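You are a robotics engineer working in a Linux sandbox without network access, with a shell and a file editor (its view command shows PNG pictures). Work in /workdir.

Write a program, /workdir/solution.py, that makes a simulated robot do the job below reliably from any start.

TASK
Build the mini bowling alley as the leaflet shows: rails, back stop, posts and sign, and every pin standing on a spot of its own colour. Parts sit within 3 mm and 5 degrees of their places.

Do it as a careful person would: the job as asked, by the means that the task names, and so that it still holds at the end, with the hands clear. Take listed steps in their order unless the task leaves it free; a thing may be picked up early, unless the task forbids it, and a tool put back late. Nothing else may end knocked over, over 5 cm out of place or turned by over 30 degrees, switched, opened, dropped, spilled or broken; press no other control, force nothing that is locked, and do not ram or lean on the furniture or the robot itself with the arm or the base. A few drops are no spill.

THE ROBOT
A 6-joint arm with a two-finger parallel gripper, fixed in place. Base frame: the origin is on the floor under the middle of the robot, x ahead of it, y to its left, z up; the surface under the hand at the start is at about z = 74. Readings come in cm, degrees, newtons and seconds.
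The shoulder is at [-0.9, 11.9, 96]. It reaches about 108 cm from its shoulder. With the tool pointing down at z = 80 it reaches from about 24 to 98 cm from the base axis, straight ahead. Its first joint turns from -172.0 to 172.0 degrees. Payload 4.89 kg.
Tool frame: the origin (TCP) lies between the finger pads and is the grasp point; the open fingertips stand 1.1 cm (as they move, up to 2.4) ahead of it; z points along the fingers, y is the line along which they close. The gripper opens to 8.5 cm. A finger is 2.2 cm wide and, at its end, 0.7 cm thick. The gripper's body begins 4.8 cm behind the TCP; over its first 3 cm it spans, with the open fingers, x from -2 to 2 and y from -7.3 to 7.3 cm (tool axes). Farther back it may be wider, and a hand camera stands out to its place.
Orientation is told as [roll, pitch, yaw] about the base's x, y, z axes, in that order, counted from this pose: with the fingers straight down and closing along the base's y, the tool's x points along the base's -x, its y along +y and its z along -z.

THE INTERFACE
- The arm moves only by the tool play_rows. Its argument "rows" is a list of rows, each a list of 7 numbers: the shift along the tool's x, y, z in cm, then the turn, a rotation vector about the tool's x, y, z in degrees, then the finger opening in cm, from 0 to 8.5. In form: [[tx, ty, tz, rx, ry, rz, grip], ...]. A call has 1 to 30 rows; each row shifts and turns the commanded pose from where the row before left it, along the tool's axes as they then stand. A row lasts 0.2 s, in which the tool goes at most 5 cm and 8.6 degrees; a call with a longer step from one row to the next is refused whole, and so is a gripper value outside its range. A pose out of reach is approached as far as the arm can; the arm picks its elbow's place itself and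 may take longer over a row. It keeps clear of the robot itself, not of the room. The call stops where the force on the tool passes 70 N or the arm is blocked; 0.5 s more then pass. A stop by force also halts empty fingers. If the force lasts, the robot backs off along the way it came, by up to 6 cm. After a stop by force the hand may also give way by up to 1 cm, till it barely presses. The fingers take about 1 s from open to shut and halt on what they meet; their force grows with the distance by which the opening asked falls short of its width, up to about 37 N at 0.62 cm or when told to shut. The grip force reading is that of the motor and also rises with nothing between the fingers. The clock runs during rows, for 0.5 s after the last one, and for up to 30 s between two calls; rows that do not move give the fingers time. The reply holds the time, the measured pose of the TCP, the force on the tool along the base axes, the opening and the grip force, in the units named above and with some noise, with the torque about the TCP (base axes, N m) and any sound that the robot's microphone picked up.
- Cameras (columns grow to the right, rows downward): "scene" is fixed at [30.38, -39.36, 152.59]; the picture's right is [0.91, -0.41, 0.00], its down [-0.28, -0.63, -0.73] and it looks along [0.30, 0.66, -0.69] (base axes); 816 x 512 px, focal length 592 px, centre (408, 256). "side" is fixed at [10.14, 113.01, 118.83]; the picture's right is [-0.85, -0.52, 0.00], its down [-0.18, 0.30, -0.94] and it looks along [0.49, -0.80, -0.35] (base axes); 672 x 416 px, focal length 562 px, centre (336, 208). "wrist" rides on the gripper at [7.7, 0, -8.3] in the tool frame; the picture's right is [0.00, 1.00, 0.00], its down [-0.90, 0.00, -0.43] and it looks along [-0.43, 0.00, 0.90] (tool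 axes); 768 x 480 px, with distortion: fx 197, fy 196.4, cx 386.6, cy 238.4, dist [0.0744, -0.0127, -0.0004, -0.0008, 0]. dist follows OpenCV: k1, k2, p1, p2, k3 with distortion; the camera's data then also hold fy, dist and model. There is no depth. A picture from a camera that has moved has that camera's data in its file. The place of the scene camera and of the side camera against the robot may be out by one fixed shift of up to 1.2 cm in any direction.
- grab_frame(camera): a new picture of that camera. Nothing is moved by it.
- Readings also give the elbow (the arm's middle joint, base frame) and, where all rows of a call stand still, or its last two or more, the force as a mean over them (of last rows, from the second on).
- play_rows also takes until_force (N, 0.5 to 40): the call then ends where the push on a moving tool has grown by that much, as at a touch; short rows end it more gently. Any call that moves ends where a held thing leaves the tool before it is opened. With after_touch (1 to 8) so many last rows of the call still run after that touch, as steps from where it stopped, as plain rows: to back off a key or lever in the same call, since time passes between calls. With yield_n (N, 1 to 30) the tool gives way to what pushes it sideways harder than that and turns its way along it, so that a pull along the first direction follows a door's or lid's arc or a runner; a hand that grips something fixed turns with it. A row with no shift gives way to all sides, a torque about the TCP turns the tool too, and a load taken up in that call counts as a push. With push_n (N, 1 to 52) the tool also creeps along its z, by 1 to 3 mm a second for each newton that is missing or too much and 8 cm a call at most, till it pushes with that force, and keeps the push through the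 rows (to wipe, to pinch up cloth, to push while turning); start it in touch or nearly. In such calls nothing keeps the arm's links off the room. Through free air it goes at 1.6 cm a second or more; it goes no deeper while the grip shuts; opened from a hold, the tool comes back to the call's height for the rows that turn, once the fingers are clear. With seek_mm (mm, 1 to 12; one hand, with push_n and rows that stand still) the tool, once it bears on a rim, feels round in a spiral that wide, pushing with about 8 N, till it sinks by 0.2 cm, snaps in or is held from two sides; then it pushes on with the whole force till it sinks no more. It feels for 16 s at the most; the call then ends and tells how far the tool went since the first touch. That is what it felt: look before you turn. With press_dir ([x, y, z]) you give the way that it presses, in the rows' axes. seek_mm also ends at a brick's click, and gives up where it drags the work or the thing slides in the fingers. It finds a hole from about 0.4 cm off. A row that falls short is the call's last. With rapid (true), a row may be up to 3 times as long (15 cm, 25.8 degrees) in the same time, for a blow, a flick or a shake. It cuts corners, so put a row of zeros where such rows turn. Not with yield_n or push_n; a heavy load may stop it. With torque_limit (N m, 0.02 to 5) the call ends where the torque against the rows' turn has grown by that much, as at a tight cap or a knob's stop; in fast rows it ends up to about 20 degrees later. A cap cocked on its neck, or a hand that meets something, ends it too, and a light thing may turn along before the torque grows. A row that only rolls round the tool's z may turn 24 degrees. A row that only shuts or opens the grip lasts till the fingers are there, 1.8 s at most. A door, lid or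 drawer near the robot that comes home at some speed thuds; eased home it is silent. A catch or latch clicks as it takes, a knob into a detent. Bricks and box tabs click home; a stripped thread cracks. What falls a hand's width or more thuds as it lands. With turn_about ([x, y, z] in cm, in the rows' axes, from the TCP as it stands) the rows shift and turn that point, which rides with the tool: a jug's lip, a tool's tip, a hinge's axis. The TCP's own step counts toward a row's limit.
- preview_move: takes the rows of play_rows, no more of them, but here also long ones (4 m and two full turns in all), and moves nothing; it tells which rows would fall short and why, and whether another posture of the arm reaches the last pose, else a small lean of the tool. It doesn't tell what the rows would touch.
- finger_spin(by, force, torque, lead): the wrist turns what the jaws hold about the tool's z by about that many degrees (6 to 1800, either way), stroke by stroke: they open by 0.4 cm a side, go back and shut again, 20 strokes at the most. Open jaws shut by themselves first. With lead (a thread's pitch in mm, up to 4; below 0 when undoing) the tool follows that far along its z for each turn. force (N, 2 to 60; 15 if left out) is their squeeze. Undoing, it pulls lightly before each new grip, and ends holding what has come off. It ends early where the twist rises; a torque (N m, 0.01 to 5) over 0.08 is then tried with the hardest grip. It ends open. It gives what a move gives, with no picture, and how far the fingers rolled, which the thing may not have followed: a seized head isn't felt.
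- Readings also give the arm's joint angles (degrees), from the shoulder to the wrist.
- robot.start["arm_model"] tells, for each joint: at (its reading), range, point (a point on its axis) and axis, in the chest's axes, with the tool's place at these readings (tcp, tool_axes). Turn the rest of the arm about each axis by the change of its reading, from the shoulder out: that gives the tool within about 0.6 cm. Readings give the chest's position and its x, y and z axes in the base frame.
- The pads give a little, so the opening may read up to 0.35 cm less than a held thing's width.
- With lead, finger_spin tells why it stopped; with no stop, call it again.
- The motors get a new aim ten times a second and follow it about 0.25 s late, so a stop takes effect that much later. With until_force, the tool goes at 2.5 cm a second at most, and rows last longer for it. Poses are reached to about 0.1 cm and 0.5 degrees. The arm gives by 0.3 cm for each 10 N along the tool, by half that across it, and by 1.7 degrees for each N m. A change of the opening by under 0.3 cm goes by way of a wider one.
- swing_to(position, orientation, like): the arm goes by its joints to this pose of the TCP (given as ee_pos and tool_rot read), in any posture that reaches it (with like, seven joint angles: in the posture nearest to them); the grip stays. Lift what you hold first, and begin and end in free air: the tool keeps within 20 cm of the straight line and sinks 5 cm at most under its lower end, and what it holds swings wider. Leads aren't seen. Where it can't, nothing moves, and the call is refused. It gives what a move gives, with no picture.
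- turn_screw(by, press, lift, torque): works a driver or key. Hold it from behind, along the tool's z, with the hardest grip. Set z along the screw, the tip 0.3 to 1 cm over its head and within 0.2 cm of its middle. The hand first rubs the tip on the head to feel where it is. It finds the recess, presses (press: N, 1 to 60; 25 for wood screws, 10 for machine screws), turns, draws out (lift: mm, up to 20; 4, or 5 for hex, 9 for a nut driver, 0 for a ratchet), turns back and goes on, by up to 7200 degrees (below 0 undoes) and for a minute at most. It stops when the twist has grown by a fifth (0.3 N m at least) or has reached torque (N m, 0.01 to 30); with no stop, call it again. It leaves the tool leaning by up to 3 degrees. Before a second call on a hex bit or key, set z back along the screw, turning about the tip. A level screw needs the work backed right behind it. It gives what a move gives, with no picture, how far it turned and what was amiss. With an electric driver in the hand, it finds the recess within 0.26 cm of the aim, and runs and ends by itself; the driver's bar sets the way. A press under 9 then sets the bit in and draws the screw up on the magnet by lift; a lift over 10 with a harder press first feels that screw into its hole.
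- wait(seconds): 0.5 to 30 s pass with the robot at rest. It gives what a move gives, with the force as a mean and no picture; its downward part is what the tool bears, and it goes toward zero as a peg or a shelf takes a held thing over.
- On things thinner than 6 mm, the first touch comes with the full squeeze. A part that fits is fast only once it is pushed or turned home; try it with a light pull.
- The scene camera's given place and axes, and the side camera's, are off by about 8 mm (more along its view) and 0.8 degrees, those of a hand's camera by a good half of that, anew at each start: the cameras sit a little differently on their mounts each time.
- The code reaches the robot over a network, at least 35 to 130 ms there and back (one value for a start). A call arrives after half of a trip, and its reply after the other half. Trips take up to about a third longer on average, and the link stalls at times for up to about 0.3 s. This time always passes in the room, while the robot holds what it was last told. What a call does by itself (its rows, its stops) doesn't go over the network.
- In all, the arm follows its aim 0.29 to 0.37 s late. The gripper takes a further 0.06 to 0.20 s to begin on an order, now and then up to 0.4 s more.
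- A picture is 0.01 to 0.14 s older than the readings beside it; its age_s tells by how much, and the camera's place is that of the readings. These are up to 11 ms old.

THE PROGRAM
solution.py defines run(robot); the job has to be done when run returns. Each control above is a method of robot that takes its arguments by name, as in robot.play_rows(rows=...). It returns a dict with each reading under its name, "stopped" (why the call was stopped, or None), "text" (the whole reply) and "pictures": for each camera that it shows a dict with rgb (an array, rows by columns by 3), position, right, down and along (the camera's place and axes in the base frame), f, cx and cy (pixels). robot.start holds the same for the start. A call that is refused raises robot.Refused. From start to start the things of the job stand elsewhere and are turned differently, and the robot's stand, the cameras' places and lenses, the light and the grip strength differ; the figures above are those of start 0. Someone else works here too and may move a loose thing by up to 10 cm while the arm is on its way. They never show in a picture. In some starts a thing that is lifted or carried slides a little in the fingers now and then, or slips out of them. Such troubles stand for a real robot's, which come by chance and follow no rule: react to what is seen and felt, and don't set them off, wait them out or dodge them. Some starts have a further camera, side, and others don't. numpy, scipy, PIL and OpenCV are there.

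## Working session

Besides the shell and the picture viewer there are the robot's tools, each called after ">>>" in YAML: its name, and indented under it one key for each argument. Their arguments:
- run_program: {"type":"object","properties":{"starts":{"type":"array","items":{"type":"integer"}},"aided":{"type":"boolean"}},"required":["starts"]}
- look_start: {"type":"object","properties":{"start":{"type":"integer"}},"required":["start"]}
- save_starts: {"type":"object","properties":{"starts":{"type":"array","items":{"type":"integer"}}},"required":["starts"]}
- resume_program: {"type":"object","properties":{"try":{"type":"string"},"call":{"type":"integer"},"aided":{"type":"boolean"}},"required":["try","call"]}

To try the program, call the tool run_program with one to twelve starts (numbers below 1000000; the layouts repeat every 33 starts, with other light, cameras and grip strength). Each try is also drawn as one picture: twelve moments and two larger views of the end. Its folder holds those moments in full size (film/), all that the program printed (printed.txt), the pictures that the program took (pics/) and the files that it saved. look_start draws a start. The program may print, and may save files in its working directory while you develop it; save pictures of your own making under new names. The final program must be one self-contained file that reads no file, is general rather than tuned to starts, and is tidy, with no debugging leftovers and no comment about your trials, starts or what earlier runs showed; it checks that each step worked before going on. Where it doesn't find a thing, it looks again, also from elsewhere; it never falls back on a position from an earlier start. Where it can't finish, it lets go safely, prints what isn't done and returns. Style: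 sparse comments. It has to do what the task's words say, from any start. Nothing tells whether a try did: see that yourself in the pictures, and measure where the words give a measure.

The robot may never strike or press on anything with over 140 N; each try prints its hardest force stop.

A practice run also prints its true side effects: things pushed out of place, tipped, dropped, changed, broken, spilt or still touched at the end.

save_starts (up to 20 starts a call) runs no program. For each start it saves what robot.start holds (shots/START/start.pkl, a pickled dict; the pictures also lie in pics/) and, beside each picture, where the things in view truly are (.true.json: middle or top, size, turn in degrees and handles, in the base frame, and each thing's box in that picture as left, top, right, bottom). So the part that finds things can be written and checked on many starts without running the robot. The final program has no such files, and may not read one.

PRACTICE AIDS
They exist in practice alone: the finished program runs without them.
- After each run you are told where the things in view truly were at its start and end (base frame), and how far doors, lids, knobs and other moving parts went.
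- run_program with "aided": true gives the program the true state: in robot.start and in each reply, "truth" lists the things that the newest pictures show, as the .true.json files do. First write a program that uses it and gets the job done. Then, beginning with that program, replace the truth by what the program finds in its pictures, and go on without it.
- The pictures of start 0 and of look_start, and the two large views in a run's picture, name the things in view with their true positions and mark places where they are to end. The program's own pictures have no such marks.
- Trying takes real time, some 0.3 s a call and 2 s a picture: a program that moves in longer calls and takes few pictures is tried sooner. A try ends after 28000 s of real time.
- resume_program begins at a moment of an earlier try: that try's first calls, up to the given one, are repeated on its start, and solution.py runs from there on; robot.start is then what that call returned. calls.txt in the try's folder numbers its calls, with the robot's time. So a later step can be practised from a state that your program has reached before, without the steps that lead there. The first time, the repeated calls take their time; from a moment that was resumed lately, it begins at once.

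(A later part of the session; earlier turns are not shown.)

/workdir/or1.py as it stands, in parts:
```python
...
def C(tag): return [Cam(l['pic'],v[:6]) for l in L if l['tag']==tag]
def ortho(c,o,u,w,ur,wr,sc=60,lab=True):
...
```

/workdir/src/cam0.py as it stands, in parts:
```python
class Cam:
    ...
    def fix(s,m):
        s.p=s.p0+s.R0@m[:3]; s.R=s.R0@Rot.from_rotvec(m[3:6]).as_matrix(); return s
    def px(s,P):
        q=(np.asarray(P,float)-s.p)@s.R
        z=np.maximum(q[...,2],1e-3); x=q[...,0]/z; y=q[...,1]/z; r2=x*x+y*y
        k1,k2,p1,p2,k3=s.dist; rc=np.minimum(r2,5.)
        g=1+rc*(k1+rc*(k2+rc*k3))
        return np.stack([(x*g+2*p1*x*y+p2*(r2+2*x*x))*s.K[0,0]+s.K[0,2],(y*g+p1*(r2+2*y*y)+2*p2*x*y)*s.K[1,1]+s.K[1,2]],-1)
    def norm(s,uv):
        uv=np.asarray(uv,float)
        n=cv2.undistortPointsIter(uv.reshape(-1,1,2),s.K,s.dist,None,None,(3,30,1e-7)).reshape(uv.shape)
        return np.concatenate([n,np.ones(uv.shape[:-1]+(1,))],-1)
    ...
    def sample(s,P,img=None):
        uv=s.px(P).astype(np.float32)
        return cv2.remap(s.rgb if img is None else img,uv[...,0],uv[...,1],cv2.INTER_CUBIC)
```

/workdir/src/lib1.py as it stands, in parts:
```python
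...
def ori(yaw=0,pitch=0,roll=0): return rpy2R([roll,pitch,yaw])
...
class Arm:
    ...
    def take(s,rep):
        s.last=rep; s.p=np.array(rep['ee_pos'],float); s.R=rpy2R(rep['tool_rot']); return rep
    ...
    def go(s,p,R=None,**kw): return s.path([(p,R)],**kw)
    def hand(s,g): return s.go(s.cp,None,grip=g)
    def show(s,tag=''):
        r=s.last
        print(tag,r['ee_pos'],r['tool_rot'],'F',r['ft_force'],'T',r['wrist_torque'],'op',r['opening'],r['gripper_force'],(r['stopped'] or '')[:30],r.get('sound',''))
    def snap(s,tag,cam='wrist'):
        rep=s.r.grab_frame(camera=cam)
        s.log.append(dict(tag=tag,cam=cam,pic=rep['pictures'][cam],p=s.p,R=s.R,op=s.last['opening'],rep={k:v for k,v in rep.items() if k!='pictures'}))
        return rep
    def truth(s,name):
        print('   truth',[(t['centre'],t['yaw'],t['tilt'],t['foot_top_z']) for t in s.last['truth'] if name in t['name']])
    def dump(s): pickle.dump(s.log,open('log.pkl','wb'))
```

```bash
cd /workdir; cat runs/008_start0/printed.txt | cut -c1-330 | sed 's/, (\[76.0, 26.0.*//'
```

```text
begin [67.05, 25.66, 81.94] [0.1, 0.0, 90.0] F [0.8, 0.7, 0.4] T [-0.01, -0.03, 0.01] op 0.29 31.3  
== 0.2 0 0 seek
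  touch [67.53, 25.88, 80.27] [0.1, 0.0, 90.0] F [-0.4, -0.9, -0.1] T [0.04, -0.01, -0.02] op 0.29 32.5 stopped in row 10: the force o 
  seek [67.18, 25.78, 79.37] [-0.3, 0.0, 90.0] F [-0.2, 0.3, 1.4] T [0.06, 0.02, 0.08] op 0.29 32.2 stopped in row 5: it sank and  
     stopped in row 5: it sank and bears again, or is held from two sides; the commanded pose is now the measured one
   truth [([67.2, 26.8, 78.4], -90.0, 0, [75.4, 81.5])
  up [67.18, 25.8, 80.93] [-0.3, 0.0, 90.0] F [0.1, 0.1, -0.5] T [0.01, 0.0, -0.01] op 0.29 32.2  
== 0.2 0 0.5 seek
  touch [67.45, 25.88, 80.28] [-0.3, 0.0, 90.5] F [0.2, 0.6, 0.0] T [-0.02, -0.02, -0.03] op 0.29 32.2 stopped in row 9: the force on 
  seek [67.18, 25.9, 79.35] [-0.3, 0.2, 90.1] F [0.0, 0.3, 0.6] T [-0.04, -0.02, 0.01] op 0.29 31.9 stopped in row 5: it sank and  
     stopped in row 5: it sank and bears again, or is held from two sides; the commanded pose is now the measured one
   truth [([67.2, 26.9, 78.4], -90.0, 0, [75.4, 81.5])
  up [67.13, 25.95, 81.03] [-0.3, 0.2, 90.0] F [0.6, -0.3, 0.1] T [-0.02, -0.02, -0.03] op 0.29 32.0  
== -0.2 0.15 -1 seek
  touch [66.89, 26.02, 80.29] [0.1, 0.2, 89.1] F [-0.3, 0.0, -0.5] T [-0.1, 0.01, 0.02] op 0.29 31.4 stopped in row 11: the force o 
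  seek [67.12, 25.8, 79.39] [-0.7, -1.0, 90.0] F [0.5, -0.5, 0.6] T [0.01, 0.01, 0.03] op 0.29 31.8 stopped in row 5: it sank and  
     stopped in row 5: it sank and bears again, or is held from two sides; the commanded pose is now the measured one
   truth [([67.1, 26.8, 78.4], -90.0, 1, [75.4, 81.5])
  up [67.1, 25.83, 80.97] [-0.7, -1.0, 90.0] F [1.2, 0.2, 0.0] T [0.02, 0.0, 0.07] op 0.29 31.7  
== 0.0 -0.3 0 seek
  touch [67.27, 25.42, 80.09] [0.0, 0.1, 90.1] F [-1.0, -0.4, 0.2] T [0.01, 0.04, 0.04] op 0.29 31.6 stopped in row 11: the force o 
  seek [67.02, 25.66, 79.35] [-1.3, -0.3, 89.8] F [-0.2, -0.5, 1.1] T [-0.05, -0.01, -0.01] op 0.29 31.5 stopped in row 5: it sank and  
     stopped in row 5: it sank and bears again, or is held from two sides; the commanded pose is now the measured one
   truth [([67.0, 26.7, 78.4], -90.0, 1, [75.4, 81.5])
  up [66.92, 25.66, 80.97] [-1.3, -0.3, 89.8] F [0.0, -0.3, 0.2] T [0.02, 0.01, 0.05] op 0.29 31.9  
== 0.2 0 0 sweep
  touch [67.39, 25.9, 80.28] [0.0, -0.2, 89.8] F [0.0, 0.0, 1.0] T [0.22, 0.0, -0.01] op 0.29 31.2 stopped in row 11: the force o 
  sweep [67.33, 25.77, 79.65] [0.0, -0.1, 89.9] F [-0.9, -0.7, 5.8] T [0.2, 0.0, 0.04] op 0.29 32.1  
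   truth [([67.3, 26.8, 78.8], -90.0, 1, [75.4, 82.2])
  up [67.24, 25.79, 80.87] [0.0, 0.2, 89.8] F [0.3, -0.1, -0.7] T [-0.01, -0.02, 0.0] op 0.29 31.3  
== 0.2 0 0.5 sweep
  touch [67.39, 25.94, 80.29] [0.0, 0.8, 90.7] F [0.3, -0.1, 2.6] T [-0.27, -0.03, 0.01] op 0.29 31.7 stopped in row 9: the force on 
  sweep [67.42, 25.91, 80.22] [0.0, 0.8, 90.6] F [-0.3, -0.3, 4.0] T [-0.36, -0.01, 0.02] op 0.29 32.1  
   truth [([67.4, 26.9, 79.3], -89.0, 0, [76.3, 82.4])
  up [67.3, 25.99, 80.69] [0.2, 0.0, 90.6] F [0.1, 0.3, -0.5] T [-0.03, 0.02, -0.02] op 0.29 31.7  
== -0.2 0.15 -1 sweep
  touch [66.93, 25.87, 80.58] [0.0, -0.4, 89.0] F [0.4, -0.7, -0.6] T [0.01, -0.01, 0.04] op 0.29 31.7 stopped in row 5: the force on 
  sweep [66.98, 25.87, 80.24] [-0.2, -0.2, 89.0] F [1.0, -0.8, 4.4] T [-0.43, -0.01, 0.03] op 0.29 31.9  
   truth [([67.0, 26.9, 79.3], -91.0, 0, [76.3, 82.4])
  up [66.95, 25.85, 80.8] [0.1, -0.9, 89.0] F [-0.6, 0.0, -0.2] T [0.02, -0.02, -0.02] op 0.29 32.2  
== 0.0 -0.3 0 sweep
  touch [67.2, 25.51, 80.13] [0.2, -0.4, 90.2] F [0.8, 0.5, -0.4] T [0.03, -0.04, 0.07] op 0.29 31.4 stopped in row 8: the force on 
  sweep [67.22, 25.49, 79.34] [0.3, -0.5, 90.1] F [-1.3, -0.2, 5.6] T [0.04, 0.03, 0.03] op 0.29 31.1  
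   truth [([67.2, 26.5, 78.4], -90.0, 0, [75.4, 81.5])
  up [67.24, 25.4, 80.76] [0.3, -0.4, 90.0] F [0.3, -0.9, 0.8] T [0.0, 0.0, 0.02] op 0.29 32.4  
```

```bash
cd /workdir
python3 -c "
import cv2,pickle,numpy as np
im=cv2.imread('runs/008_start0/film.png');print(im.shape)
L=pickle.load(open('runs/007_start0/log.pkl','rb'))
ims=[l['pic']['rgb'][:,:,::-1] for l in L if l['tag'] in('above','shut','over')]
ims=[cv2.resize(i[0:400,236:536],None,fx=1.5,fy=1.5,interpolation=cv2.INTER_CUBIC) for i in ims]
h=im[-im.shape[0]//2:]
h=cv2.resize(h,(1350,h.shape[0]*1350//h.shape[1]))
cv2.imwrite('v/a.png',np.vstack([np.hstack(ims),h]))"
```

```text
(1000, 1280, 3)
```

View /workdir/v/a.png

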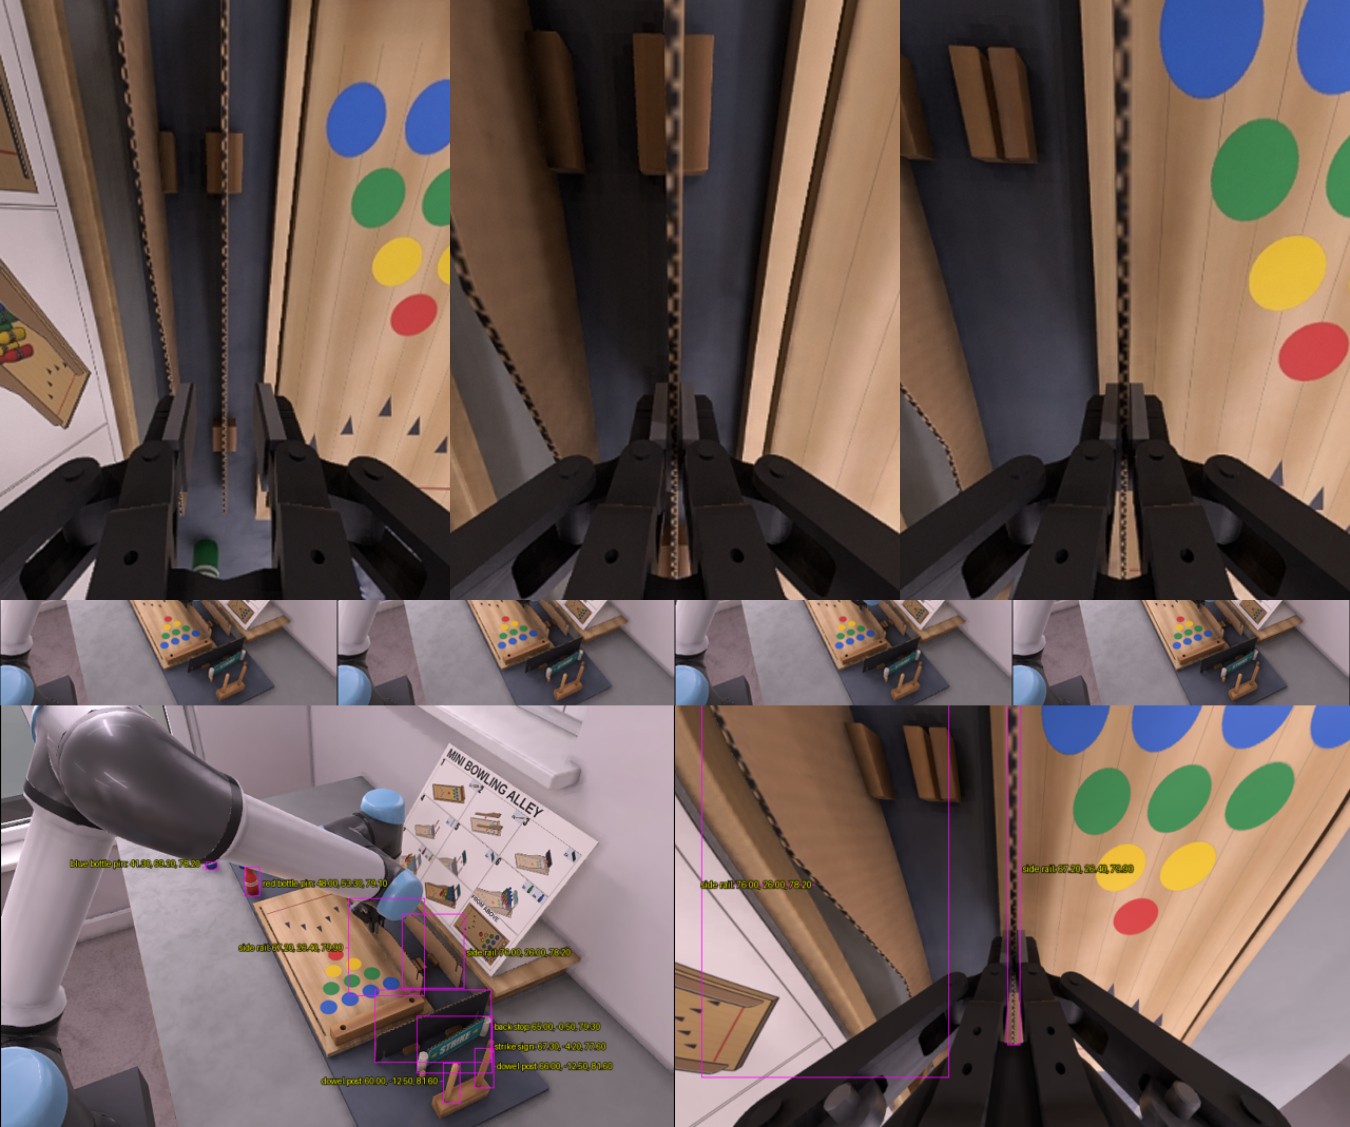

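```bash
cd /workdir; cat > geo.py <<'E'
exec(open('src/lib1.py').read());exec(open('src/cam0.py').read())
from or1 import ortho
Mm=np.array([7.69604136,-0.00457,-8.26552485,-25.4938399,-0.00372,89.9456833])
m=np.r_[0.021,0.486,0.049,np.radians([-0.025,0.362,0.021])]
def mk(l):
    c=Cam(l['pic']); c.p0=l['p']+l['R']@Mm[:3]; c.R0=l['R']@Rot.from_euler('xyz',Mm[3:],degrees=True).as_matrix(); return c.fix(m)
def load(run,*tags): return [mk(l) for l in pickle.load(open(f'runs/{run}/log.pkl','rb')) if l['tag'] in tags and l['cam']=='wrist']
def tri(rs):
    A=sum(np.eye(3)-np.outer(d,d) for p,d in rs); b=sum((np.eye(3)-np.outer(d,d))@p for p,d in rs)
    P=np.linalg.solve(A,b); return P,np.array([np.linalg.norm(np.cross(P-p,d)) for p,d in rs])
X,Y,Z=np.eye(3)
E
cat > g1.py <<'E'
from geo import *
cs=load('005_start0','cal','board','back')+load('004_start0','top','rear')
for hx in (50.4,64.4):
    rs=[];ar=[]
    for c in cs:
        uv=c.px([hx,6,78.8])
        if not(20<uv[0]<748 and 15<uv[1]<262): continue
        U,W=np.meshgrid(np.arange(-1.5,1.5,.02),np.arange(-1.5,1.5,.02))
        P=np.stack([U+hx,W+6,0*U+78.8],-1); g=c.sample(P).astype(float)[...,0]
        ring=np.median(g[(np.hypot(U,W)>.9)&(np.hypot(U,W)<1.1)])
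        n,lab,st,ce=cv2.connectedComponentsWithStats((g<0.68*ring).astype(np.uint8))
        k=lab[75,75]
        if k and 0.6<st[k,4]*4e-4<1.5:
            d=np.array([hx-1.5+ce[k,0]*.02,4.5+ce[k,1]*.02,78.8])-c.p; rs.append((c.p,d/np.linalg.norm(d))); ar.append(2*np.sqrt(st[k,4]*4e-4/np.pi))
    print(tri(rs),np.array(ar))
B=load('005_start0','board');C=load('005_start0','cal');T=load('004_start0','top');Rr=load('004_start0','rear');K=load('005_start0','back')
z=76.3
r1=[ortho(B[4],[0,0,z],X,Y,(64.5,69.5),(5,10)),ortho(T[7],[0,0,z],X,Y,(64.5,69.5),(43.5,48.5)),ortho(B[1],[0,0,z],X,Y,(45,50),(43.5,48.5)),ortho(C[0],[0,0,z],X,Y,(45,50),(5,10)),ortho(B[4],[0,0,78.8],X,Y,(62,67),(3.5,8.5))]
r2=[ortho(Rr[1],[0,0,74.9],X,Y,(44,82),(-20,4),sc=25)[:600,:950],ortho(T[7],[0,52.5,0],X,Z,(56,65.2),(74,84))[:600,:550]]
cv2.imwrite('v/a.png',np.vstack([np.hstack(r) for r in (r1,r2)]))
E
python3 g1.py
```

```text
(array([50.41,  6.02, 79.26]), array([0.04, 0.  , 0.01, 0.03, 0.  , 0.03, 0.01, 0.02, 0.01, 0.02])) [1.11 1.11 1.11 1.09 1.11 1.13 1.09 1.1  1.11 1.09]
(array([64.4 ,  6.04, 79.28]), array([0.04, 0.  , 0.01, 0.01, 0.04, 0.01, 0.02, 0.01, 0.01, 0.01, 0.  , 0.01, 0.03, 0.01, 0.01, 0.05, 0.02, 0.  , 0.  , 0.01, 0.01, 0.  , 0.03])) [1.08 1.1  1.06 1.09 1.1  1.09 1.09 1.09 1.09 1.09 1.09 1.09 1.09 1.1  1.11 1.12 1.08 1.11 1.08 1.1  1.09 1.11 1.08]
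```

View /workdir/v/a.png

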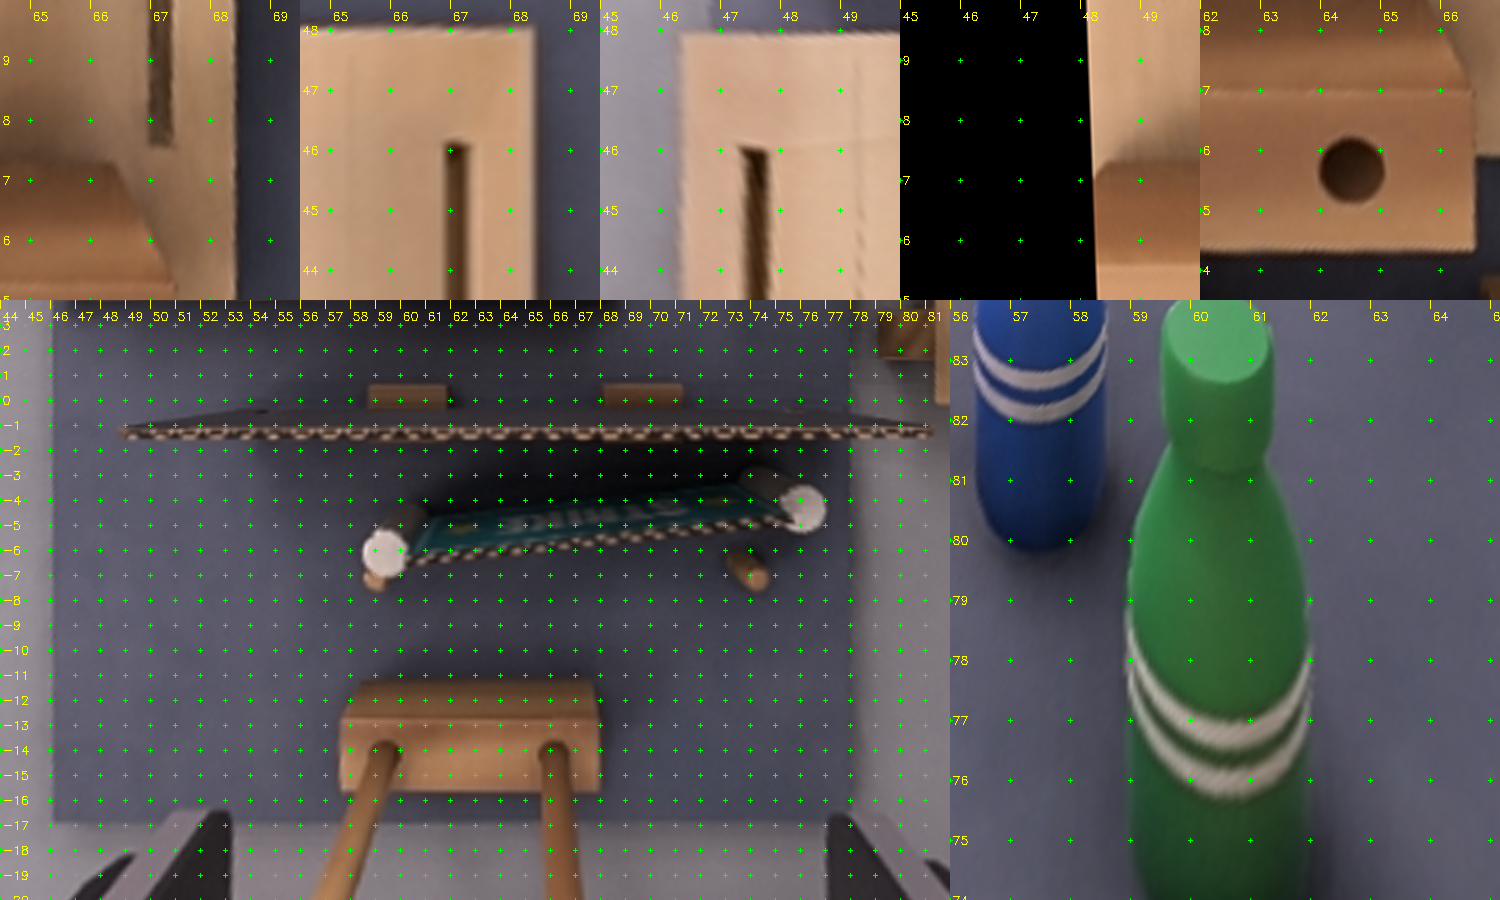

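```bash
cd /workdir
cat > src/e6.py <<'E'
def run(robot):
    a=Arm(robot); R=ori(90)
    def seek(n=10,mm=4):
        r=a.take(robot.play_rows(rows=[[0,0,0,0,0,0,0]]*5,push_n=n,seek_mm=mm)); a.show('  seek %.0f'%r['time']); a.cp=a.p.copy(); a.cR=a.R.copy()
    def T(name): a.snap('t'); a.truth(name)
    for x0,x1 in ((71.8,47.6),(76,67.2)):
        a.go([x0,25,88],R,grip=2.5); a.go([x0,25,79.3],step=2); a.hand(0); dy=26-a.p[1]
        a.go([x0,25,84],step=1); a.go([x1,26.8-dy,84]); a.go([x1,26.8-dy,81.2])
        a.go([x1,26.8-dy,79],step=0.1,until_force=4); a.show('touch'); seek(); a.truth('rail')
        p=a.cp+[0,0,0.1]; a.go([x1,p[1],p[2]],R)
        for d in (-1,1):
            a.go([x1,p[1]+d*1.0,p[2]],step=0.05,until_force=4); a.show('end'); a.truth('rail')
        a.go([x1,26.8-dy,p[2]],step=0.1); a.go([x1,26.8-dy,p[2]-1],step=0.1,until_force=15); a.show('home')
        a.hand(2.5); a.go([x1,25,88]); T('rail')
    a.go([60,10,95],ori(45)); a.go([65,-0.5,92],ori(0),grip=2.5); a.snap('bs_above'); a.go([65,-0.5,83.4],step=2); a.hand(0); a.show('bs'); dx=65-a.p[0]
    a.go([65,-0.5,91],step=1); a.go([57.4-dx,9.25,91]); a.snap('bs_over'); a.snap('bs','scene'); a.snap('bs','side'); a.truth('back')
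    a.go([57.4-dx,9.25,83.5],step=0.2,until_force=4); a.show('touch'); a.truth('back'); seek(); a.truth('back')
    a.hand(2.5); a.go([57.4,9.2,94],ori(0)); T('back'); a.truth('rail')
    for x0,x1 in ((60,50.4),(66,64.4)):
        a.go([x0,-12.5,95],ori(0),grip=3); a.snap('post_above'); a.go([x0,-12.5,87.8],step=2); a.hand(0); a.show('post'); a.snap('post_grip'); dx=x0-a.p[0]
        a.go([x0,-12.5,94],step=1); a.snap('post_held'); a.go([x1-dx,6,94]); a.snap('post_over'); a.truth('post')
        a.go([x1-dx,6,88],step=0.2,until_force=4); a.show('touch'); seek(); a.truth('post')
        a.go(a.cp+[0,0,0.6],step=0.1,until_force=5); a.show('pull'); a.go(a.cp-[0,0,1.5],step=0.1,until_force=15); a.show('home')
        a.hand(3); a.go([x1,6,96],ori(0)); T('post')
    a.go([67.3,-4.2,96],ori(6)); a.go([67.3,-4.2,88]); a.snap('sign_above'); a.go([67.3,-4.2,80.2],step=2); a.hand(0); a.show('sign'); a.snap('sign_grip')
    a.go([67.3,-4.2,97]); a.snap('sign_held'); a.snap('sign','scene'); a.snap('sign','side'); a.go([57.4,6,97],ori(0)); a.snap('sign_over'); a.truth('sign')
    a.go([57.4,6,88],step=0.2,until_force=4); a.show('touch'); a.truth('sign'); seek(); a.truth('sign')
    a.hand(3); a.go([57.4,6,99],ori(0)); T('sign'); a.truth('post')
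    a.go([55,30,99],ori(-90))
    for (x0,y0,z0),(x1,y1) in (((49.1,64.3,74.9),(50.65,13.1)),((57.2,57.9,74.9),(55.15,13.1))):
        a.go([x0,y0,95],ori(-90),grip=4); a.snap('pin_above'); a.go([x0,y0,88]); a.snap('pin_above'); a.go([x0,y0,z0+8.7],step=2); a.snap('pin_at'); a.hand(0); a.show('pin'); a.snap('pin_grip')
        a.go([x0,y0,95]); a.go([x1,y1,95]); a.snap('pin_held'); a.go([x1,y1,86.5]); a.snap('pin_over'); a.truth('blue')
        a.go([x1,y1,84],step=0.1,until_force=4); a.show('touch'); a.hand(3.5); a.snap('pin_let'); a.go([x1,y1,95]); T('blue')
    a.go([50,35,95],ori(0))
    for p in ([58,15,100],[62,6,100]): a.go(p); a.snap('done')
    a.go([38,40,100],ori(0)); a.go([40,53.3,88],ori(0,-55),grip=8.5); a.snap('pin_side');a.go([44,53.3,87]); a.snap('pin_side'); a.go([38,40,100],ori(0))
    a.snap('end','scene'); a.snap('end','side')
    a.dump()
E
cat src/lib1.py src/e6.py > solution.py
```

```text
(no output)
```

>>> run_program:
  starts: [0]
  aided: true

```text
start 0: the program ran to its end; ended at 286 s after 147 calls; force stops 0; side effects: none; picture: runs/009_start0/film.png
truly, at the start (base frame, cm): side rail middle [71.8, 26.0, 78.2], turned -90.0 degrees; side rail middle [76.0, 26.0, 78.2], turned -90.0 degrees; back stop middle [65.0, -0.5, 79.3], turned 0.0 degrees; dowel post middle [60.0, -12.5, 81.6], turned -90.0 degrees; dowel post middle [66.0, -12.5, 81.6], turned -90.0 degrees; strike sign middle [67.3, -4.2, 77.6], turned 6.0 degrees; red bottle pin middle [48.0, 53.3, 79.1], turned -6.0 degrees; yellow bottle pin middle [62.5, 74.8, 78.2], turned -15.0 degrees; yellow bottle pin middle [55.8, 65.5, 79.1], turned -90.0 degrees; green bottle pin middle [60.5, 52.5, 79.1], turned 59.0 degrees; green bottle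 pin middle [74.0, 54.4, 79.1], turned 80.0 degrees; green bottle pin middle [85.1, 59.3, 78.2], turned 179.0 degrees; blue bottle pin middle [41.3, 69.2, 78.2], turned -18.0 degrees; blue bottle pin middle [49.1, 64.3, 79.1], turned 152.0 degrees; blue bottle pin middle [84.1, 54.1, 78.2], turned 52.0 degrees; blue bottle pin middle [57.2, 57.9, 79.1], turned -145.0 degrees
truly, at the end (base frame, cm): side rail middle [47.3, 26.9, 78.4], turned -91.0 degrees; side rail middle [66.9, 26.7, 78.4], turned -91.0 degrees; back stop middle [56.8, 9.2, 80.4], turned -1.0 degrees; dowel post middle [40.7, 6.1, 75.8], turned -91.0 degrees; dowel post middle [56.7, 5.0, 79.8], turned -93.0 degrees; strike sign middle [57.3, 7.6, 82.0], turned -1.0 degrees; red bottle pin middle [48.0, 53.3, 79.1], turned -6.0 degrees; yellow bottle pin middle [62.5, 74.8, 78.2], turned -15.0 degrees; yellow bottle pin middle [55.8, 65.5, 79.1], turned -90.0 degrees; green bottle pin middle [60.5, 52.5, 79.1], turned 59.0 degrees; green bottle pin middle [74.0, 54.4, 79.1], turned 80.0 degrees; green bottle pin middle [85.1, 59.3, 78.2], turned 179.0 degrees; blue bottle pin middle [41.3, 69.2, 78.2], turned -18.0 degrees; blue bottle pin middle [50.7, 13.1, 80.5], turned 153.0 degrees; blue bottle pin middle [84.1, 54.1, 78.2], turned 52.0 degrees; blue bottle pin middle [55.0, 13.0, 80.5], turned -145.0 degrees
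 1.0, 1.1] T [0.01, -0.03, 0.02] op 0.97 36.9 stopped in row 12: the force o 
  seek 169 [64.31, 6.05, 92.0] [0.1, -0.3, -0.2] F [-1.4, 0.2, 8.4] T [0.0, 0.11, -0.04] op 0.95 36.8  
   truth [([40.7, 6.1, 75.8], -91.0, 101, [73.9, 77.6]), ([64.4, 6.1, 86.0], -80.0, 0, [79.3, 92.8])]
pull [64.3, 6.06, 92.01] [0.1, -0.3, 0.1] F [0.2, 0.5, 1.6] T [-0.04, -0.04, 0.01] op 0.95 36.8 stopped in row 3: the force on 
home [64.26, 5.99, 91.99] [0.1, -0.3, 0.1] F [1.1, 0.5, 0.2] T [0.03, -0.01, -0.01] op 0.95 36.7 stopped in row 10: the force o 
   truth [([40.7, 6.1, 75.8], -91.0, 101, [73.9, 77.6]), ([56.9, 5.8, 79.8], -92.0, 90, [79.3, 80.3])]
sign [67.27, -4.25, 79.94] [0.3, 0.1, 6.2] F [0.3, 0.5, 0.0] T [0.02, -0.02, 0.01] op 0.27 31.8  
   truth [([57.5, 6.2, 94.7], 0.0, 0, [92.0, 97.5])]
touch [57.42, 6.03, 87.88] [-0.2, 0.1, -0.2] F [-0.4, 0.3, 0.7] T [0.06, 0.0, 0.03] op 0.27 31.7  
   truth [([57.5, 6.0, 85.6], 0.0, 0, [82.9, 88.4])]
  seek 216 [57.48, 5.68, 84.82] [-0.2, 3.2, -1.4] F [2.1, 0.7, 7.0] T [-0.03, 0.15, 0.0] op 0.27 31.4  
   truth [([57.4, 5.7, 82.6], -1.0, 4, [79.3, 85.8])]
   truth [([57.3, 7.6, 82.0], -1.0, 36, [79.3, 84.7])]
   truth [([40.7, 6.1, 75.8], -91.0, 101, [73.9, 77.6]), ([56.7, 5.0, 79.8], -93.0, 90, [79.2, 80.4])]
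pin [48.62, 64.35, 83.52] [0.4, 0.1, -89.9] F [0.3, 0.7, -0.3] T [0.04, 0.03, -0.02] op 1.85 37.4  
   truth [([41.3, 69.2, 78.2], -18.0, 0, [74.0, 82.5]), ([50.6, 13.2, 81.8], 153.0, 0, [77.6, 86.1]), ([84.1, 54.1, 78.2], 52.0, 0, [74.0, 82.5]), ([57.2, 57.9, 79.1], -145.0, 0, [74.9, 83.4])]
touch [50.65, 13.18, 84.87] [0.2, 0.1, -89.9] F [0.1, -0.5, 0.2] T [0.01, -0.02, 0.02] op 1.85 36.1 stopped in row 17: the force o 
   truth [([41.3, 69.2, 78.2], -18.0, 0, [74.0, 82.5]), ([50.7, 13.1, 80.5], 153.0, 0, [76.3, 84.8]), ([84.1, 54.1, 78.2], 52.0, 0, [74.0, 82.5]), ([57.2, 57.9, 79.1], -145.0, 0, [74.9, 83.4])]
pin [57.2, 57.93, 83.67] [0.1, 0.0, -89.9] F [0.4, -0.5, 0.5] T [0.01, 0.0, 0.0] op 1.84 36.3  
   truth [([41.3, 69.2, 78.2], -18.0, 0, [74.0, 82.5]), ([50.7, 13.1, 80.5], 153.0, 0, [76.3, 84.8]), ([84.1, 54.1, 78.2], 52.0, 0, [74.0, 82.5]), ([54.9, 13.2, 82.0], -145.0, 0, [77.7, 86.2])]
touch [55.03, 12.99, 85.06] [0.1, 0.0, -89.9] F [0.8, -0.2, 0.2] T [-0.01, 0.02, -0.02] op 1.84 36.6 stopped in row 19: the force o 
   truth [([41.3, 69.2, 78.2], -18.0, 0, [74.0, 82.5]), ([50.7, 13.1, 80.5], 153.0, 0, [76.3, 84.8]), ([84.1, 54.1, 78.2], 52.0, 0, [74.0, 82.5]), ([55.0, 13.0, 80.5], -145.0, 0, [76.3, 84.8])]
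```

```bash
cd /workdir; head -42 runs/009_start0/printed.txt | cut -c1-200
```

```text
touch [47.88, 25.93, 82.32] [-0.1, 0.2, 90.0] F [0.1, -0.3, 3.3] T [-0.1, -0.05, 0.05] op 0.26 31.6 stopped in row 3: the force on 
  seek 21 [47.53, 25.87, 81.41] [-0.4, 0.0, 89.5] F [-0.2, 0.1, 0.7] T [0.13, 0.03, 0.03] op 0.26 31.9 stopped in row 5: it sank and  
   truth [([47.5, 26.7, 78.4], -90.0, 0, [75.4, 81.5]), ([76.0, 26.0, 78.2], -90.0, 0, [75.2, 81.3])]
end [47.57, 25.72, 81.53] [0.0, -0.2, 89.9] F [-0.4, 0.5, 0.4] T [-0.01, -0.03, -0.06] op 0.27 31.9 stopped in row 9: the force on 
   truth [([47.6, 26.6, 78.6], -90.0, 0, [75.5, 81.7]), ([76.0, 26.0, 78.2], -90.0, 0, [75.2, 81.3])]
end [47.6, 25.87, 81.55] [0.0, -0.1, 89.9] F [0.2, -0.9, -0.3] T [-0.02, 0.06, -0.11] op 0.32 32.0 stopped in row 7: the force on 
   truth [([47.6, 26.7, 78.6], -90.0, 0, [75.5, 81.6]), ([76.0, 26.0, 78.2], -90.0, 0, [75.2, 81.3])]
home [47.67, 25.89, 81.41] [0.1, 0.0, 89.9] F [-0.3, -0.2, 1.1] T [-0.08, -0.01, -0.02] op 0.32 31.2 stopped in row 9: the force on 
   truth [([47.6, 26.7, 78.4], -90.0, 0, [75.4, 81.5]), ([76.0, 26.0, 78.2], -90.0, 0, [75.2, 81.3])]
touch [67.1, 26.08, 79.71] [-0.1, -0.9, 89.7] F [1.1, -0.5, 1.1] T [0.22, -0.04, -0.06] op 0.27 32.1 stopped in row 19: the force o 
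  seek 58 [67.32, 25.52, 79.28] [0.9, 0.8, 89.7] F [0.8, -0.2, -0.1] T [0.04, -0.02, -0.13] op 0.3 31.8 stopped in row 5: it sank and  
   truth [([47.7, 26.6, 78.4], -90.0, 0, [75.4, 81.5]), ([67.3, 26.3, 78.4], -90.0, 1, [75.4, 81.5])]
end [67.21, 25.34, 79.36] [0.1, 0.4, 89.8] F [0.3, -0.3, 0.6] T [-0.01, -0.01, -0.21] op 0.3 31.4 stopped in row 10: the force o 
   truth [([47.6, 26.6, 78.4], -90.0, 0, [75.4, 81.5]), ([67.2, 26.2, 78.6], -90.0, 0, [75.4, 81.7])]
end [67.2, 25.54, 79.34] [0.0, 0.5, 89.8] F [0.9, 0.1, 0.0] T [-0.06, -0.07, -0.2] op 0.3 31.9 stopped in row 7: the force on 
   truth [([47.6, 26.6, 78.4], -90.0, 0, [75.4, 81.5]), ([67.2, 26.4, 78.5], -91.0, 0, [75.4, 81.7])]
home [67.21, 25.9, 79.25] [0.2, 0.6, 90.3] F [-1.7, -2.5, 0.9] T [-0.31, 0.05, -0.19] op 0.32 32.2 stopped in row 10: the force o 
   truth [([47.6, 26.7, 78.4], -90.0, 0, [75.4, 81.5]), ([67.2, 26.7, 78.4], -90.0, 0, [75.4, 81.5])]
bs [64.78, -0.42, 83.19] [-0.1, 0.1, 0.0] F [-0.5, -2.1, 0.8] T [-0.16, 0.02, 0.03] op 0.26 31.4  
   truth [([57.2, 9.1, 86.8], 0.0, 0, [82.7, 90.9])]
touch [57.05, 9.22, 85.88] [0.0, 0.2, 0.0] F [0.9, -0.3, -0.6] T [-0.02, 0.02, 0.0] op 0.26 31.7 stopped in row 27: the force o 
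   truth [([57.3, 9.2, 82.0], 0.0, 0, [77.9, 86.1])]
  seek 98 [56.5, 8.89, 84.26] [0.2, -0.4, -0.2] F [0.5, -0.1, 1.6] T [0.02, -0.02, -0.03] op 0.26 31.8 stopped in row 5: it sank and  
   truth [([56.8, 8.9, 80.4], 0.0, 0, [76.3, 84.5])]
   truth [([56.8, 9.1, 80.4], -1.0, 2, [76.3, 84.5])]
   truth [([47.2, 26.8, 78.4], -91.0, 3, [75.4, 81.5]), ([66.8, 26.5, 78.4], -91.0, 2, [75.4, 81.5])]
post [60.02, -12.45, 87.64] [0.0, 0.0, -0.2] F [0.1, -0.6, 0.6] T [0.0, 0.01, 0.01] op 1.03 36.8  
   truth [([50.6, 5.9, 88.2], -90.0, 0, [81.4, 94.9]), ([66.0, -12.5, 81.6], -90.0, 0, [74.9, 88.4])]
touch [50.48, 5.93, 92.03] [0.0, 0.0, -0.2] F [-0.8, -1.1, -0.2] T [0.0, -0.01, 0.03] op 1.03 37.1 stopped in row 12: the force o 
  seek 132 [50.48, 6.0, 91.94] [-0.2, -0.3, -0.1] F [-0.6, -2.2, 9.8] T [-0.2, 0.15, -0.01] op 1.03 36.3  
   truth [([50.5, 5.9, 86.0], -84.0, 1, [79.3, 92.8]), ([66.0, -12.5, 81.6], -90.0, 0, [74.9, 88.4])]
pull [50.5, 6.07, 91.92] [-0.2, -0.3, -0.1] F [-0.5, -0.2, 0.1] T [0.01, 0.01, -0.03] op 1.03 37.0 stopped in row 3: the force on 
home [50.53, 6.05, 91.91] [0.0, 0.2, -0.1] F [-0.1, -0.9, 1.6] T [0.04, -0.04, 0.01] op 1.03 36.5 stopped in row 8: the force on 
   truth [([40.7, 6.1, 75.8], -91.0, 101, [73.9, 77.6]), ([66.0, -12.5, 81.6], -90.0, 0, [74.9, 88.4])]
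post [65.91, -12.35, 87.72] [-0.1, 0.0, -0.1] F [-0.1, -1.0, -0.4] T [-0.05, 0.0, 0.03] op 0.97 36.5  
   truth [([40.7, 6.1, 75.8], -91.0, 101, [73.9, 77.6]), ([64.4, 6.0, 87.8], -89.0, 0, [81.1, 94.6])]
touch [64.2, 6.07, 92.13] [0.3, -0.3, 0.4] F [-0.2, 1.0, 1.1] T [0.01, -0.03, 0.02] op 0.97 36.9 stopped in row 12: the force o 
  seek 169 [64.31, 6.05, 92.0] [0.1, -0.3, -0.2] F [-1.4, 0.2, 8.4] T [0.0, 0.11, -0.04] op 0.95 36.8  
   truth [([40.7, 6.1, 75.8], -91.0, 101, [73.9, 77.6]), ([64.4, 6.1, 86.0], -80.0, 0, [79.3, 92.8])]
pull [64.3, 6.06, 92.01] [0.1, -0.3, 0.1] F [0.2, 0.5, 1.6] T [-0.04, -0.04, 0.01] op 0.95 36.8 stopped in row 3: the force on 
home [64.26, 5.99, 91.99] [0.1, -0.3, 0.1] F [1.1, 0.5, 0.2] T [0.03, -0.01, -0.01] op 0.95 36.7 stopped in row 10: the force o 
   truth [([40.7, 6.1, 75.8], -91.0, 101, [73.9, 77.6]), ([56.9, 5.8, 79.8], -92.0, 90, [79.3, 80.3])]
```

```bash
cd /workdir
head -12 runs/009_start0/calls.txt | tr '\n' ';'; grep -n grab runs/009_start0/calls.txt | cut -d: -f1 | tr '\n' ' '
python3 -c "
import cv2,pickle,numpy as np
L=pickle.load(open('runs/009_start0/log.pkl','rb'))
g=lambda t,k=0:[l['pic']['rgb'][:,:,::-1] for l in L if l['tag']==t][k]
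c=lambda i:cv2.resize(i[60:380,266:506],None,fx=1.6,fy=1.6,interpolation=cv2.INTER_CUBIC)
r1=[c(g('bs_over')),c(g('post_above')),c(g('post_over')),c(g('post_over',1)),c(g('sign_over'))]
r2=[c(g('sign_above')),c(g('pin_above',1)),c(g('pin_at')),c(g('pin_over')),c(g('pin_side'))]
cv2.imwrite('v/a.png',np.vstack([np.hstack(r1),np.hstack(r2)]))"
```

```text
1 3.8 s play_rows;2 5.5 s play_rows;3 7.0 s play_rows;4 8.8 s play_rows;5 11.3 s play_rows;6 12.2 s play_rows;7 13.4 s play_rows;8 20.7 s play_rows;9 21.6 s play_rows;10 24.1 s play_rows;11 26.2 s play_rows;12 27.1 s play_rows;16 32 35 40 41 42 47 49 52 54 56 63 65 68 70 72 79 82 85 87 88 89 91 97 100 102 104 106 109 111 114 116 118 120 122 124 127 129 132 134 137 139 142 144 146 147 
```

View /workdir/v/a.png

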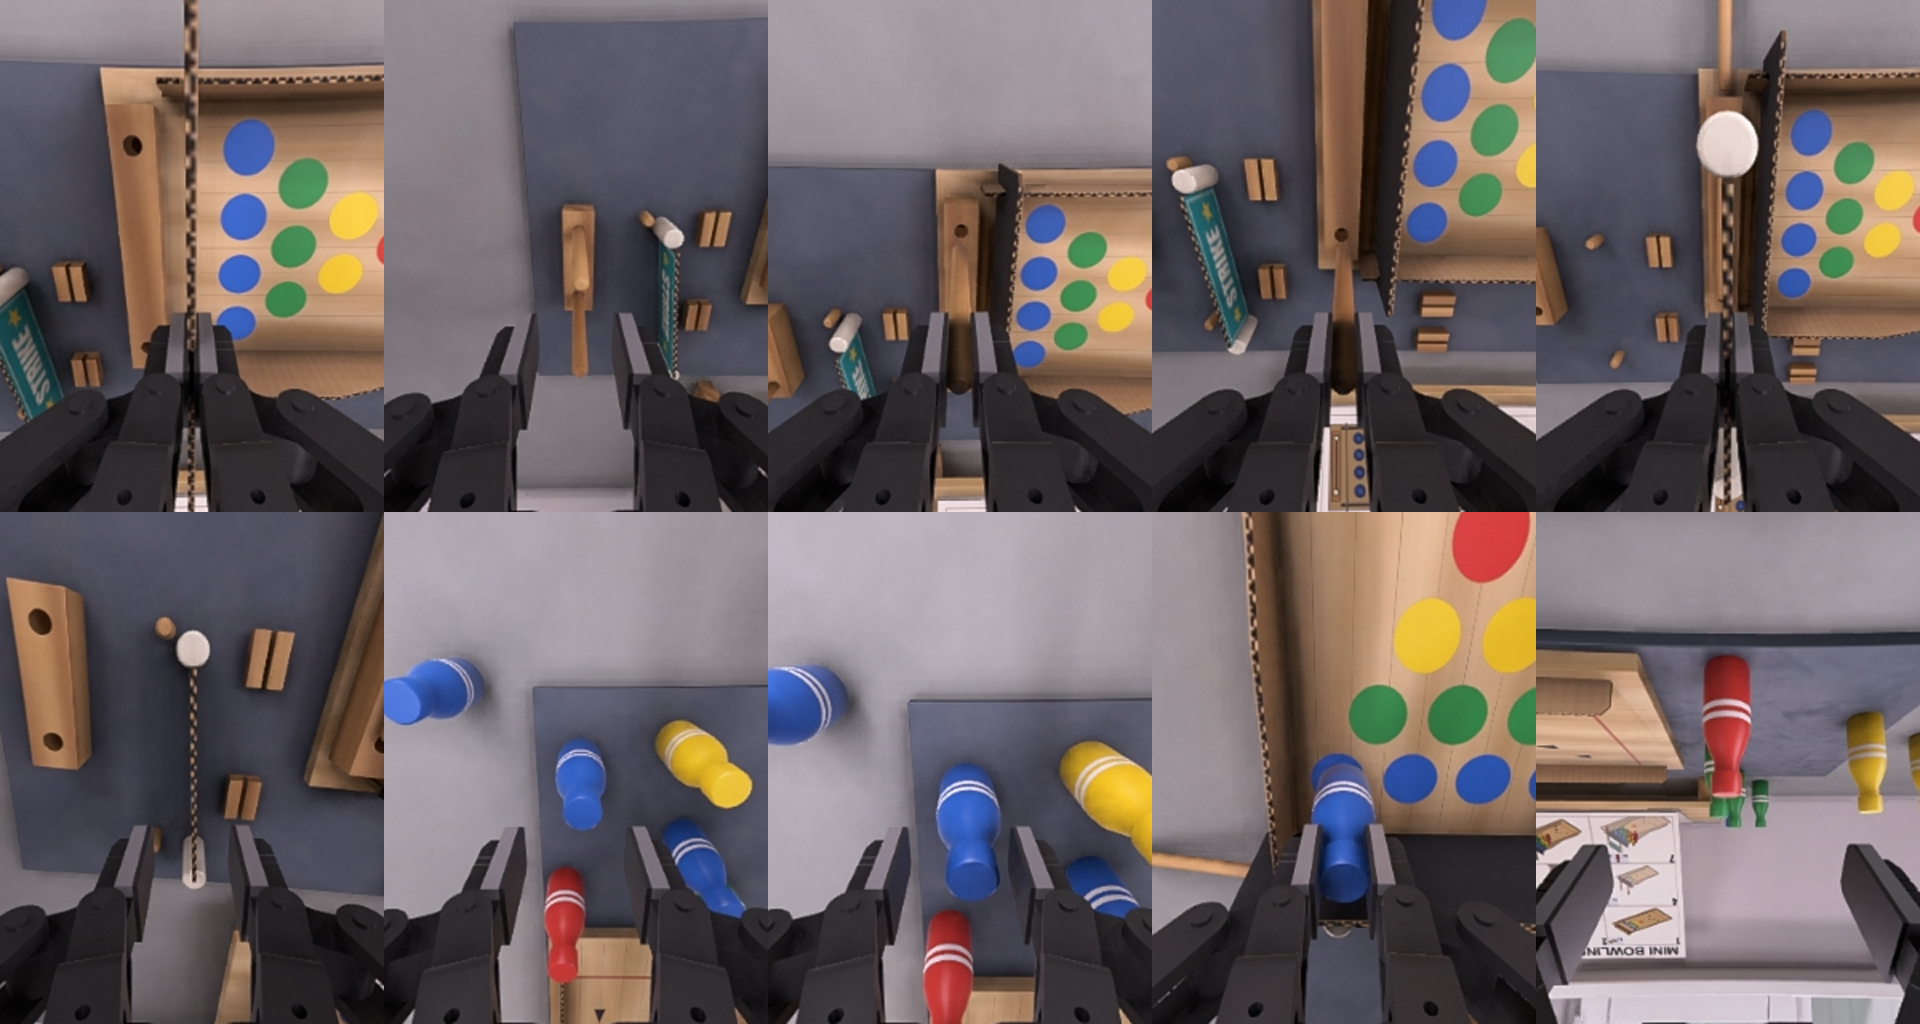

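```bash
cd /workdir; cat > src/e7.py <<'E'
def run(robot):
    a=Arm(robot); a.grip=0; a.show('begin'); a.truth('rail')
    a.go([71.8,25,84],step=1); a.show(); a.truth('rail')
    a.go([47.6,25.8,84]); a.show(); a.truth('rail')
    a.go([47.6,25.8,82.5]); a.show(); a.truth('rail')
E
cat src/lib1.py src/e7.py > solution.py
```

```text
(no output)
```

>>> resume_program:
  try: "009_start0"
  call: 3
  aided: true

```text
start 0: the program ran to its end; ended at 12 s after 3 calls; force stops 0; side effects: bl rail0 is still touched; picture: runs/010_start0/film.png
truly, at the start (base frame, cm): side rail middle [71.8, 26.0, 78.2], turned -90.0 degrees; side rail middle [76.0, 26.0, 78.2], turned -90.0 degrees; back stop middle [65.0, -0.5, 79.3], turned 0.0 degrees; dowel post middle [60.0, -12.5, 81.6], turned -90.0 degrees; dowel post middle [66.0, -12.5, 81.6], turned -90.0 degrees; strike sign middle [67.3, -4.2, 77.6], turned 6.0 degrees; red bottle pin middle [48.0, 53.3, 79.1], turned -6.0 degrees; yellow bottle pin middle [62.5, 74.8, 78.2], turned -15.0 degrees; yellow bottle pin middle [55.8, 65.5, 79.1], turned -90.0 degrees; green bottle pin middle [60.5, 52.5, 79.1], turned 59.0 degrees; green bottle pin middle [74.0, 54.4, 79.1], turned 80.0 degrees; green bottle pin middle [85.1, 59.3, 78.2], turned 179.0 degrees; blue bottle pin middle [41.3, 69.2, 78.2], turned -18.0 degrees; blue bottle pin middle [49.1, 64.3, 79.1], turned 152.0 degrees; blue bottle pin middle [84.1, 54.1, 78.2], turned 52.0 degrees; blue bottle pin middle [57.2, 57.9, 79.1], turned -145.0 degrees
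truly, at the end (base frame, cm): side rail middle [47.8, 26.5, 79.4], turned -89.0 degrees; side rail middle [76.0, 26.0, 78.2], turned -90.0 degrees; back stop middle [65.0, -0.5, 79.3], turned 0.0 degrees; dowel post middle [60.0, -12.5, 81.6], turned -90.0 degrees; dowel post middle [66.0, -12.5, 81.6], turned -90.0 degrees; strike sign middle [67.3, -4.2, 77.6], turned 6.0 degrees; red bottle pin middle [48.0, 53.3, 79.1], turned -6.0 degrees; yellow bottle pin middle [62.5, 74.8, 78.2], turned -15.0 degrees; yellow bottle pin middle [55.8, 65.5, 79.1], turned -90.0 degrees; green bottle pin middle [60.5, 52.5, 79.1], turned 59.0 degrees; green bottle pin middle [74.0, 54.4, 79.1], turned 80.0 degrees; green bottle pin middle [85.1, 59.3, 78.2], turned 179.0 degrees; blue bottle pin middle [41.3, 69.2, 78.2], turned -18.0 degrees; blue bottle pin middle [49.1, 64.3, 79.1], turned 152.0 degrees; blue bottle pin middle [84.1, 54.1, 78.2], turned 52.0 degrees; blue bottle pin middle [57.2, 57.9, 79.1], turned -145.0 degrees
begin [71.77, 25.15, 79.21] [-0.1, 0.2, 90.1] F [2.7, 0.8, 0.5] T [0.03, -0.1, -0.03] op 0.3 32.2  
   truth [([71.8, 26.0, 78.3], -90.0, 0, [75.2, 81.3]), ([76.0, 26.0, 78.2], -90.0, 0, [75.2, 81.3])]
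 [71.89, 24.86, 84.05] [0.0, 0.2, 90.2] F [-0.7, 0.4, -0.1] T [0.04, -0.01, 0.0] op 0.3 31.4  
   truth [([71.9, 25.8, 81.0], -90.0, 0, [77.9, 84.0]), ([76.0, 26.0, 78.2], -90.0, 0, [75.2, 81.3])]
 [47.88, 25.61, 84.13] [0.0, 0.1, 90.1] F [0.2, -0.4, -0.8] T [-0.01, -0.04, 0.01] op 0.35 31.6  
   truth [([47.9, 26.6, 80.9], -89.0, 5, [76.9, 85.0]), ([76.0, 26.0, 78.2], -90.0, 0, [75.2, 81.3])]
 [47.8, 25.61, 82.65] [0.0, 0.7, 90.3] F [0.0, 0.5, 1.8] T [-0.38, -0.01, 0.11] op 0.35 31.7  
   truth [([47.8, 26.5, 79.4], -89.0, 2, [76.3, 82.5]), ([76.0, 26.0, 78.2], -90.0, 0, [75.2, 81.3])]
```

```bash
cd /workdir; cat > src/e8.py <<'E'
def run(robot):
    a=Arm(robot); a.grip=0; a.show('begin'); a.truth('post')
    z=92.0
    for dx,dy in [(0,0),(-.1,0),(-.2,0),(-.1,.1),(-.1,-.1),(0,.1),(-.2,.1),(-.2,-.1),(-.3,0)]:
        a.go([50.4+dx,6+dy,z+0.4],ori(0))
        a.go([50.4+dx,6+dy,z-2],step=0.1,until_force=6); a.show('touch'); a.truth('post')
        if a.p[2]<z-0.3:
            a.go([a.cp[0],a.cp[1],z-4],step=0.1,until_force=15); a.show('deeper'); a.truth('post')
            a.go([a.cp[0],a.cp[1],z+0.4],step=0.1,until_force=15); a.show('out')
E
cat src/lib1.py src/e8.py > solution.py
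```

```text
(no output)
```

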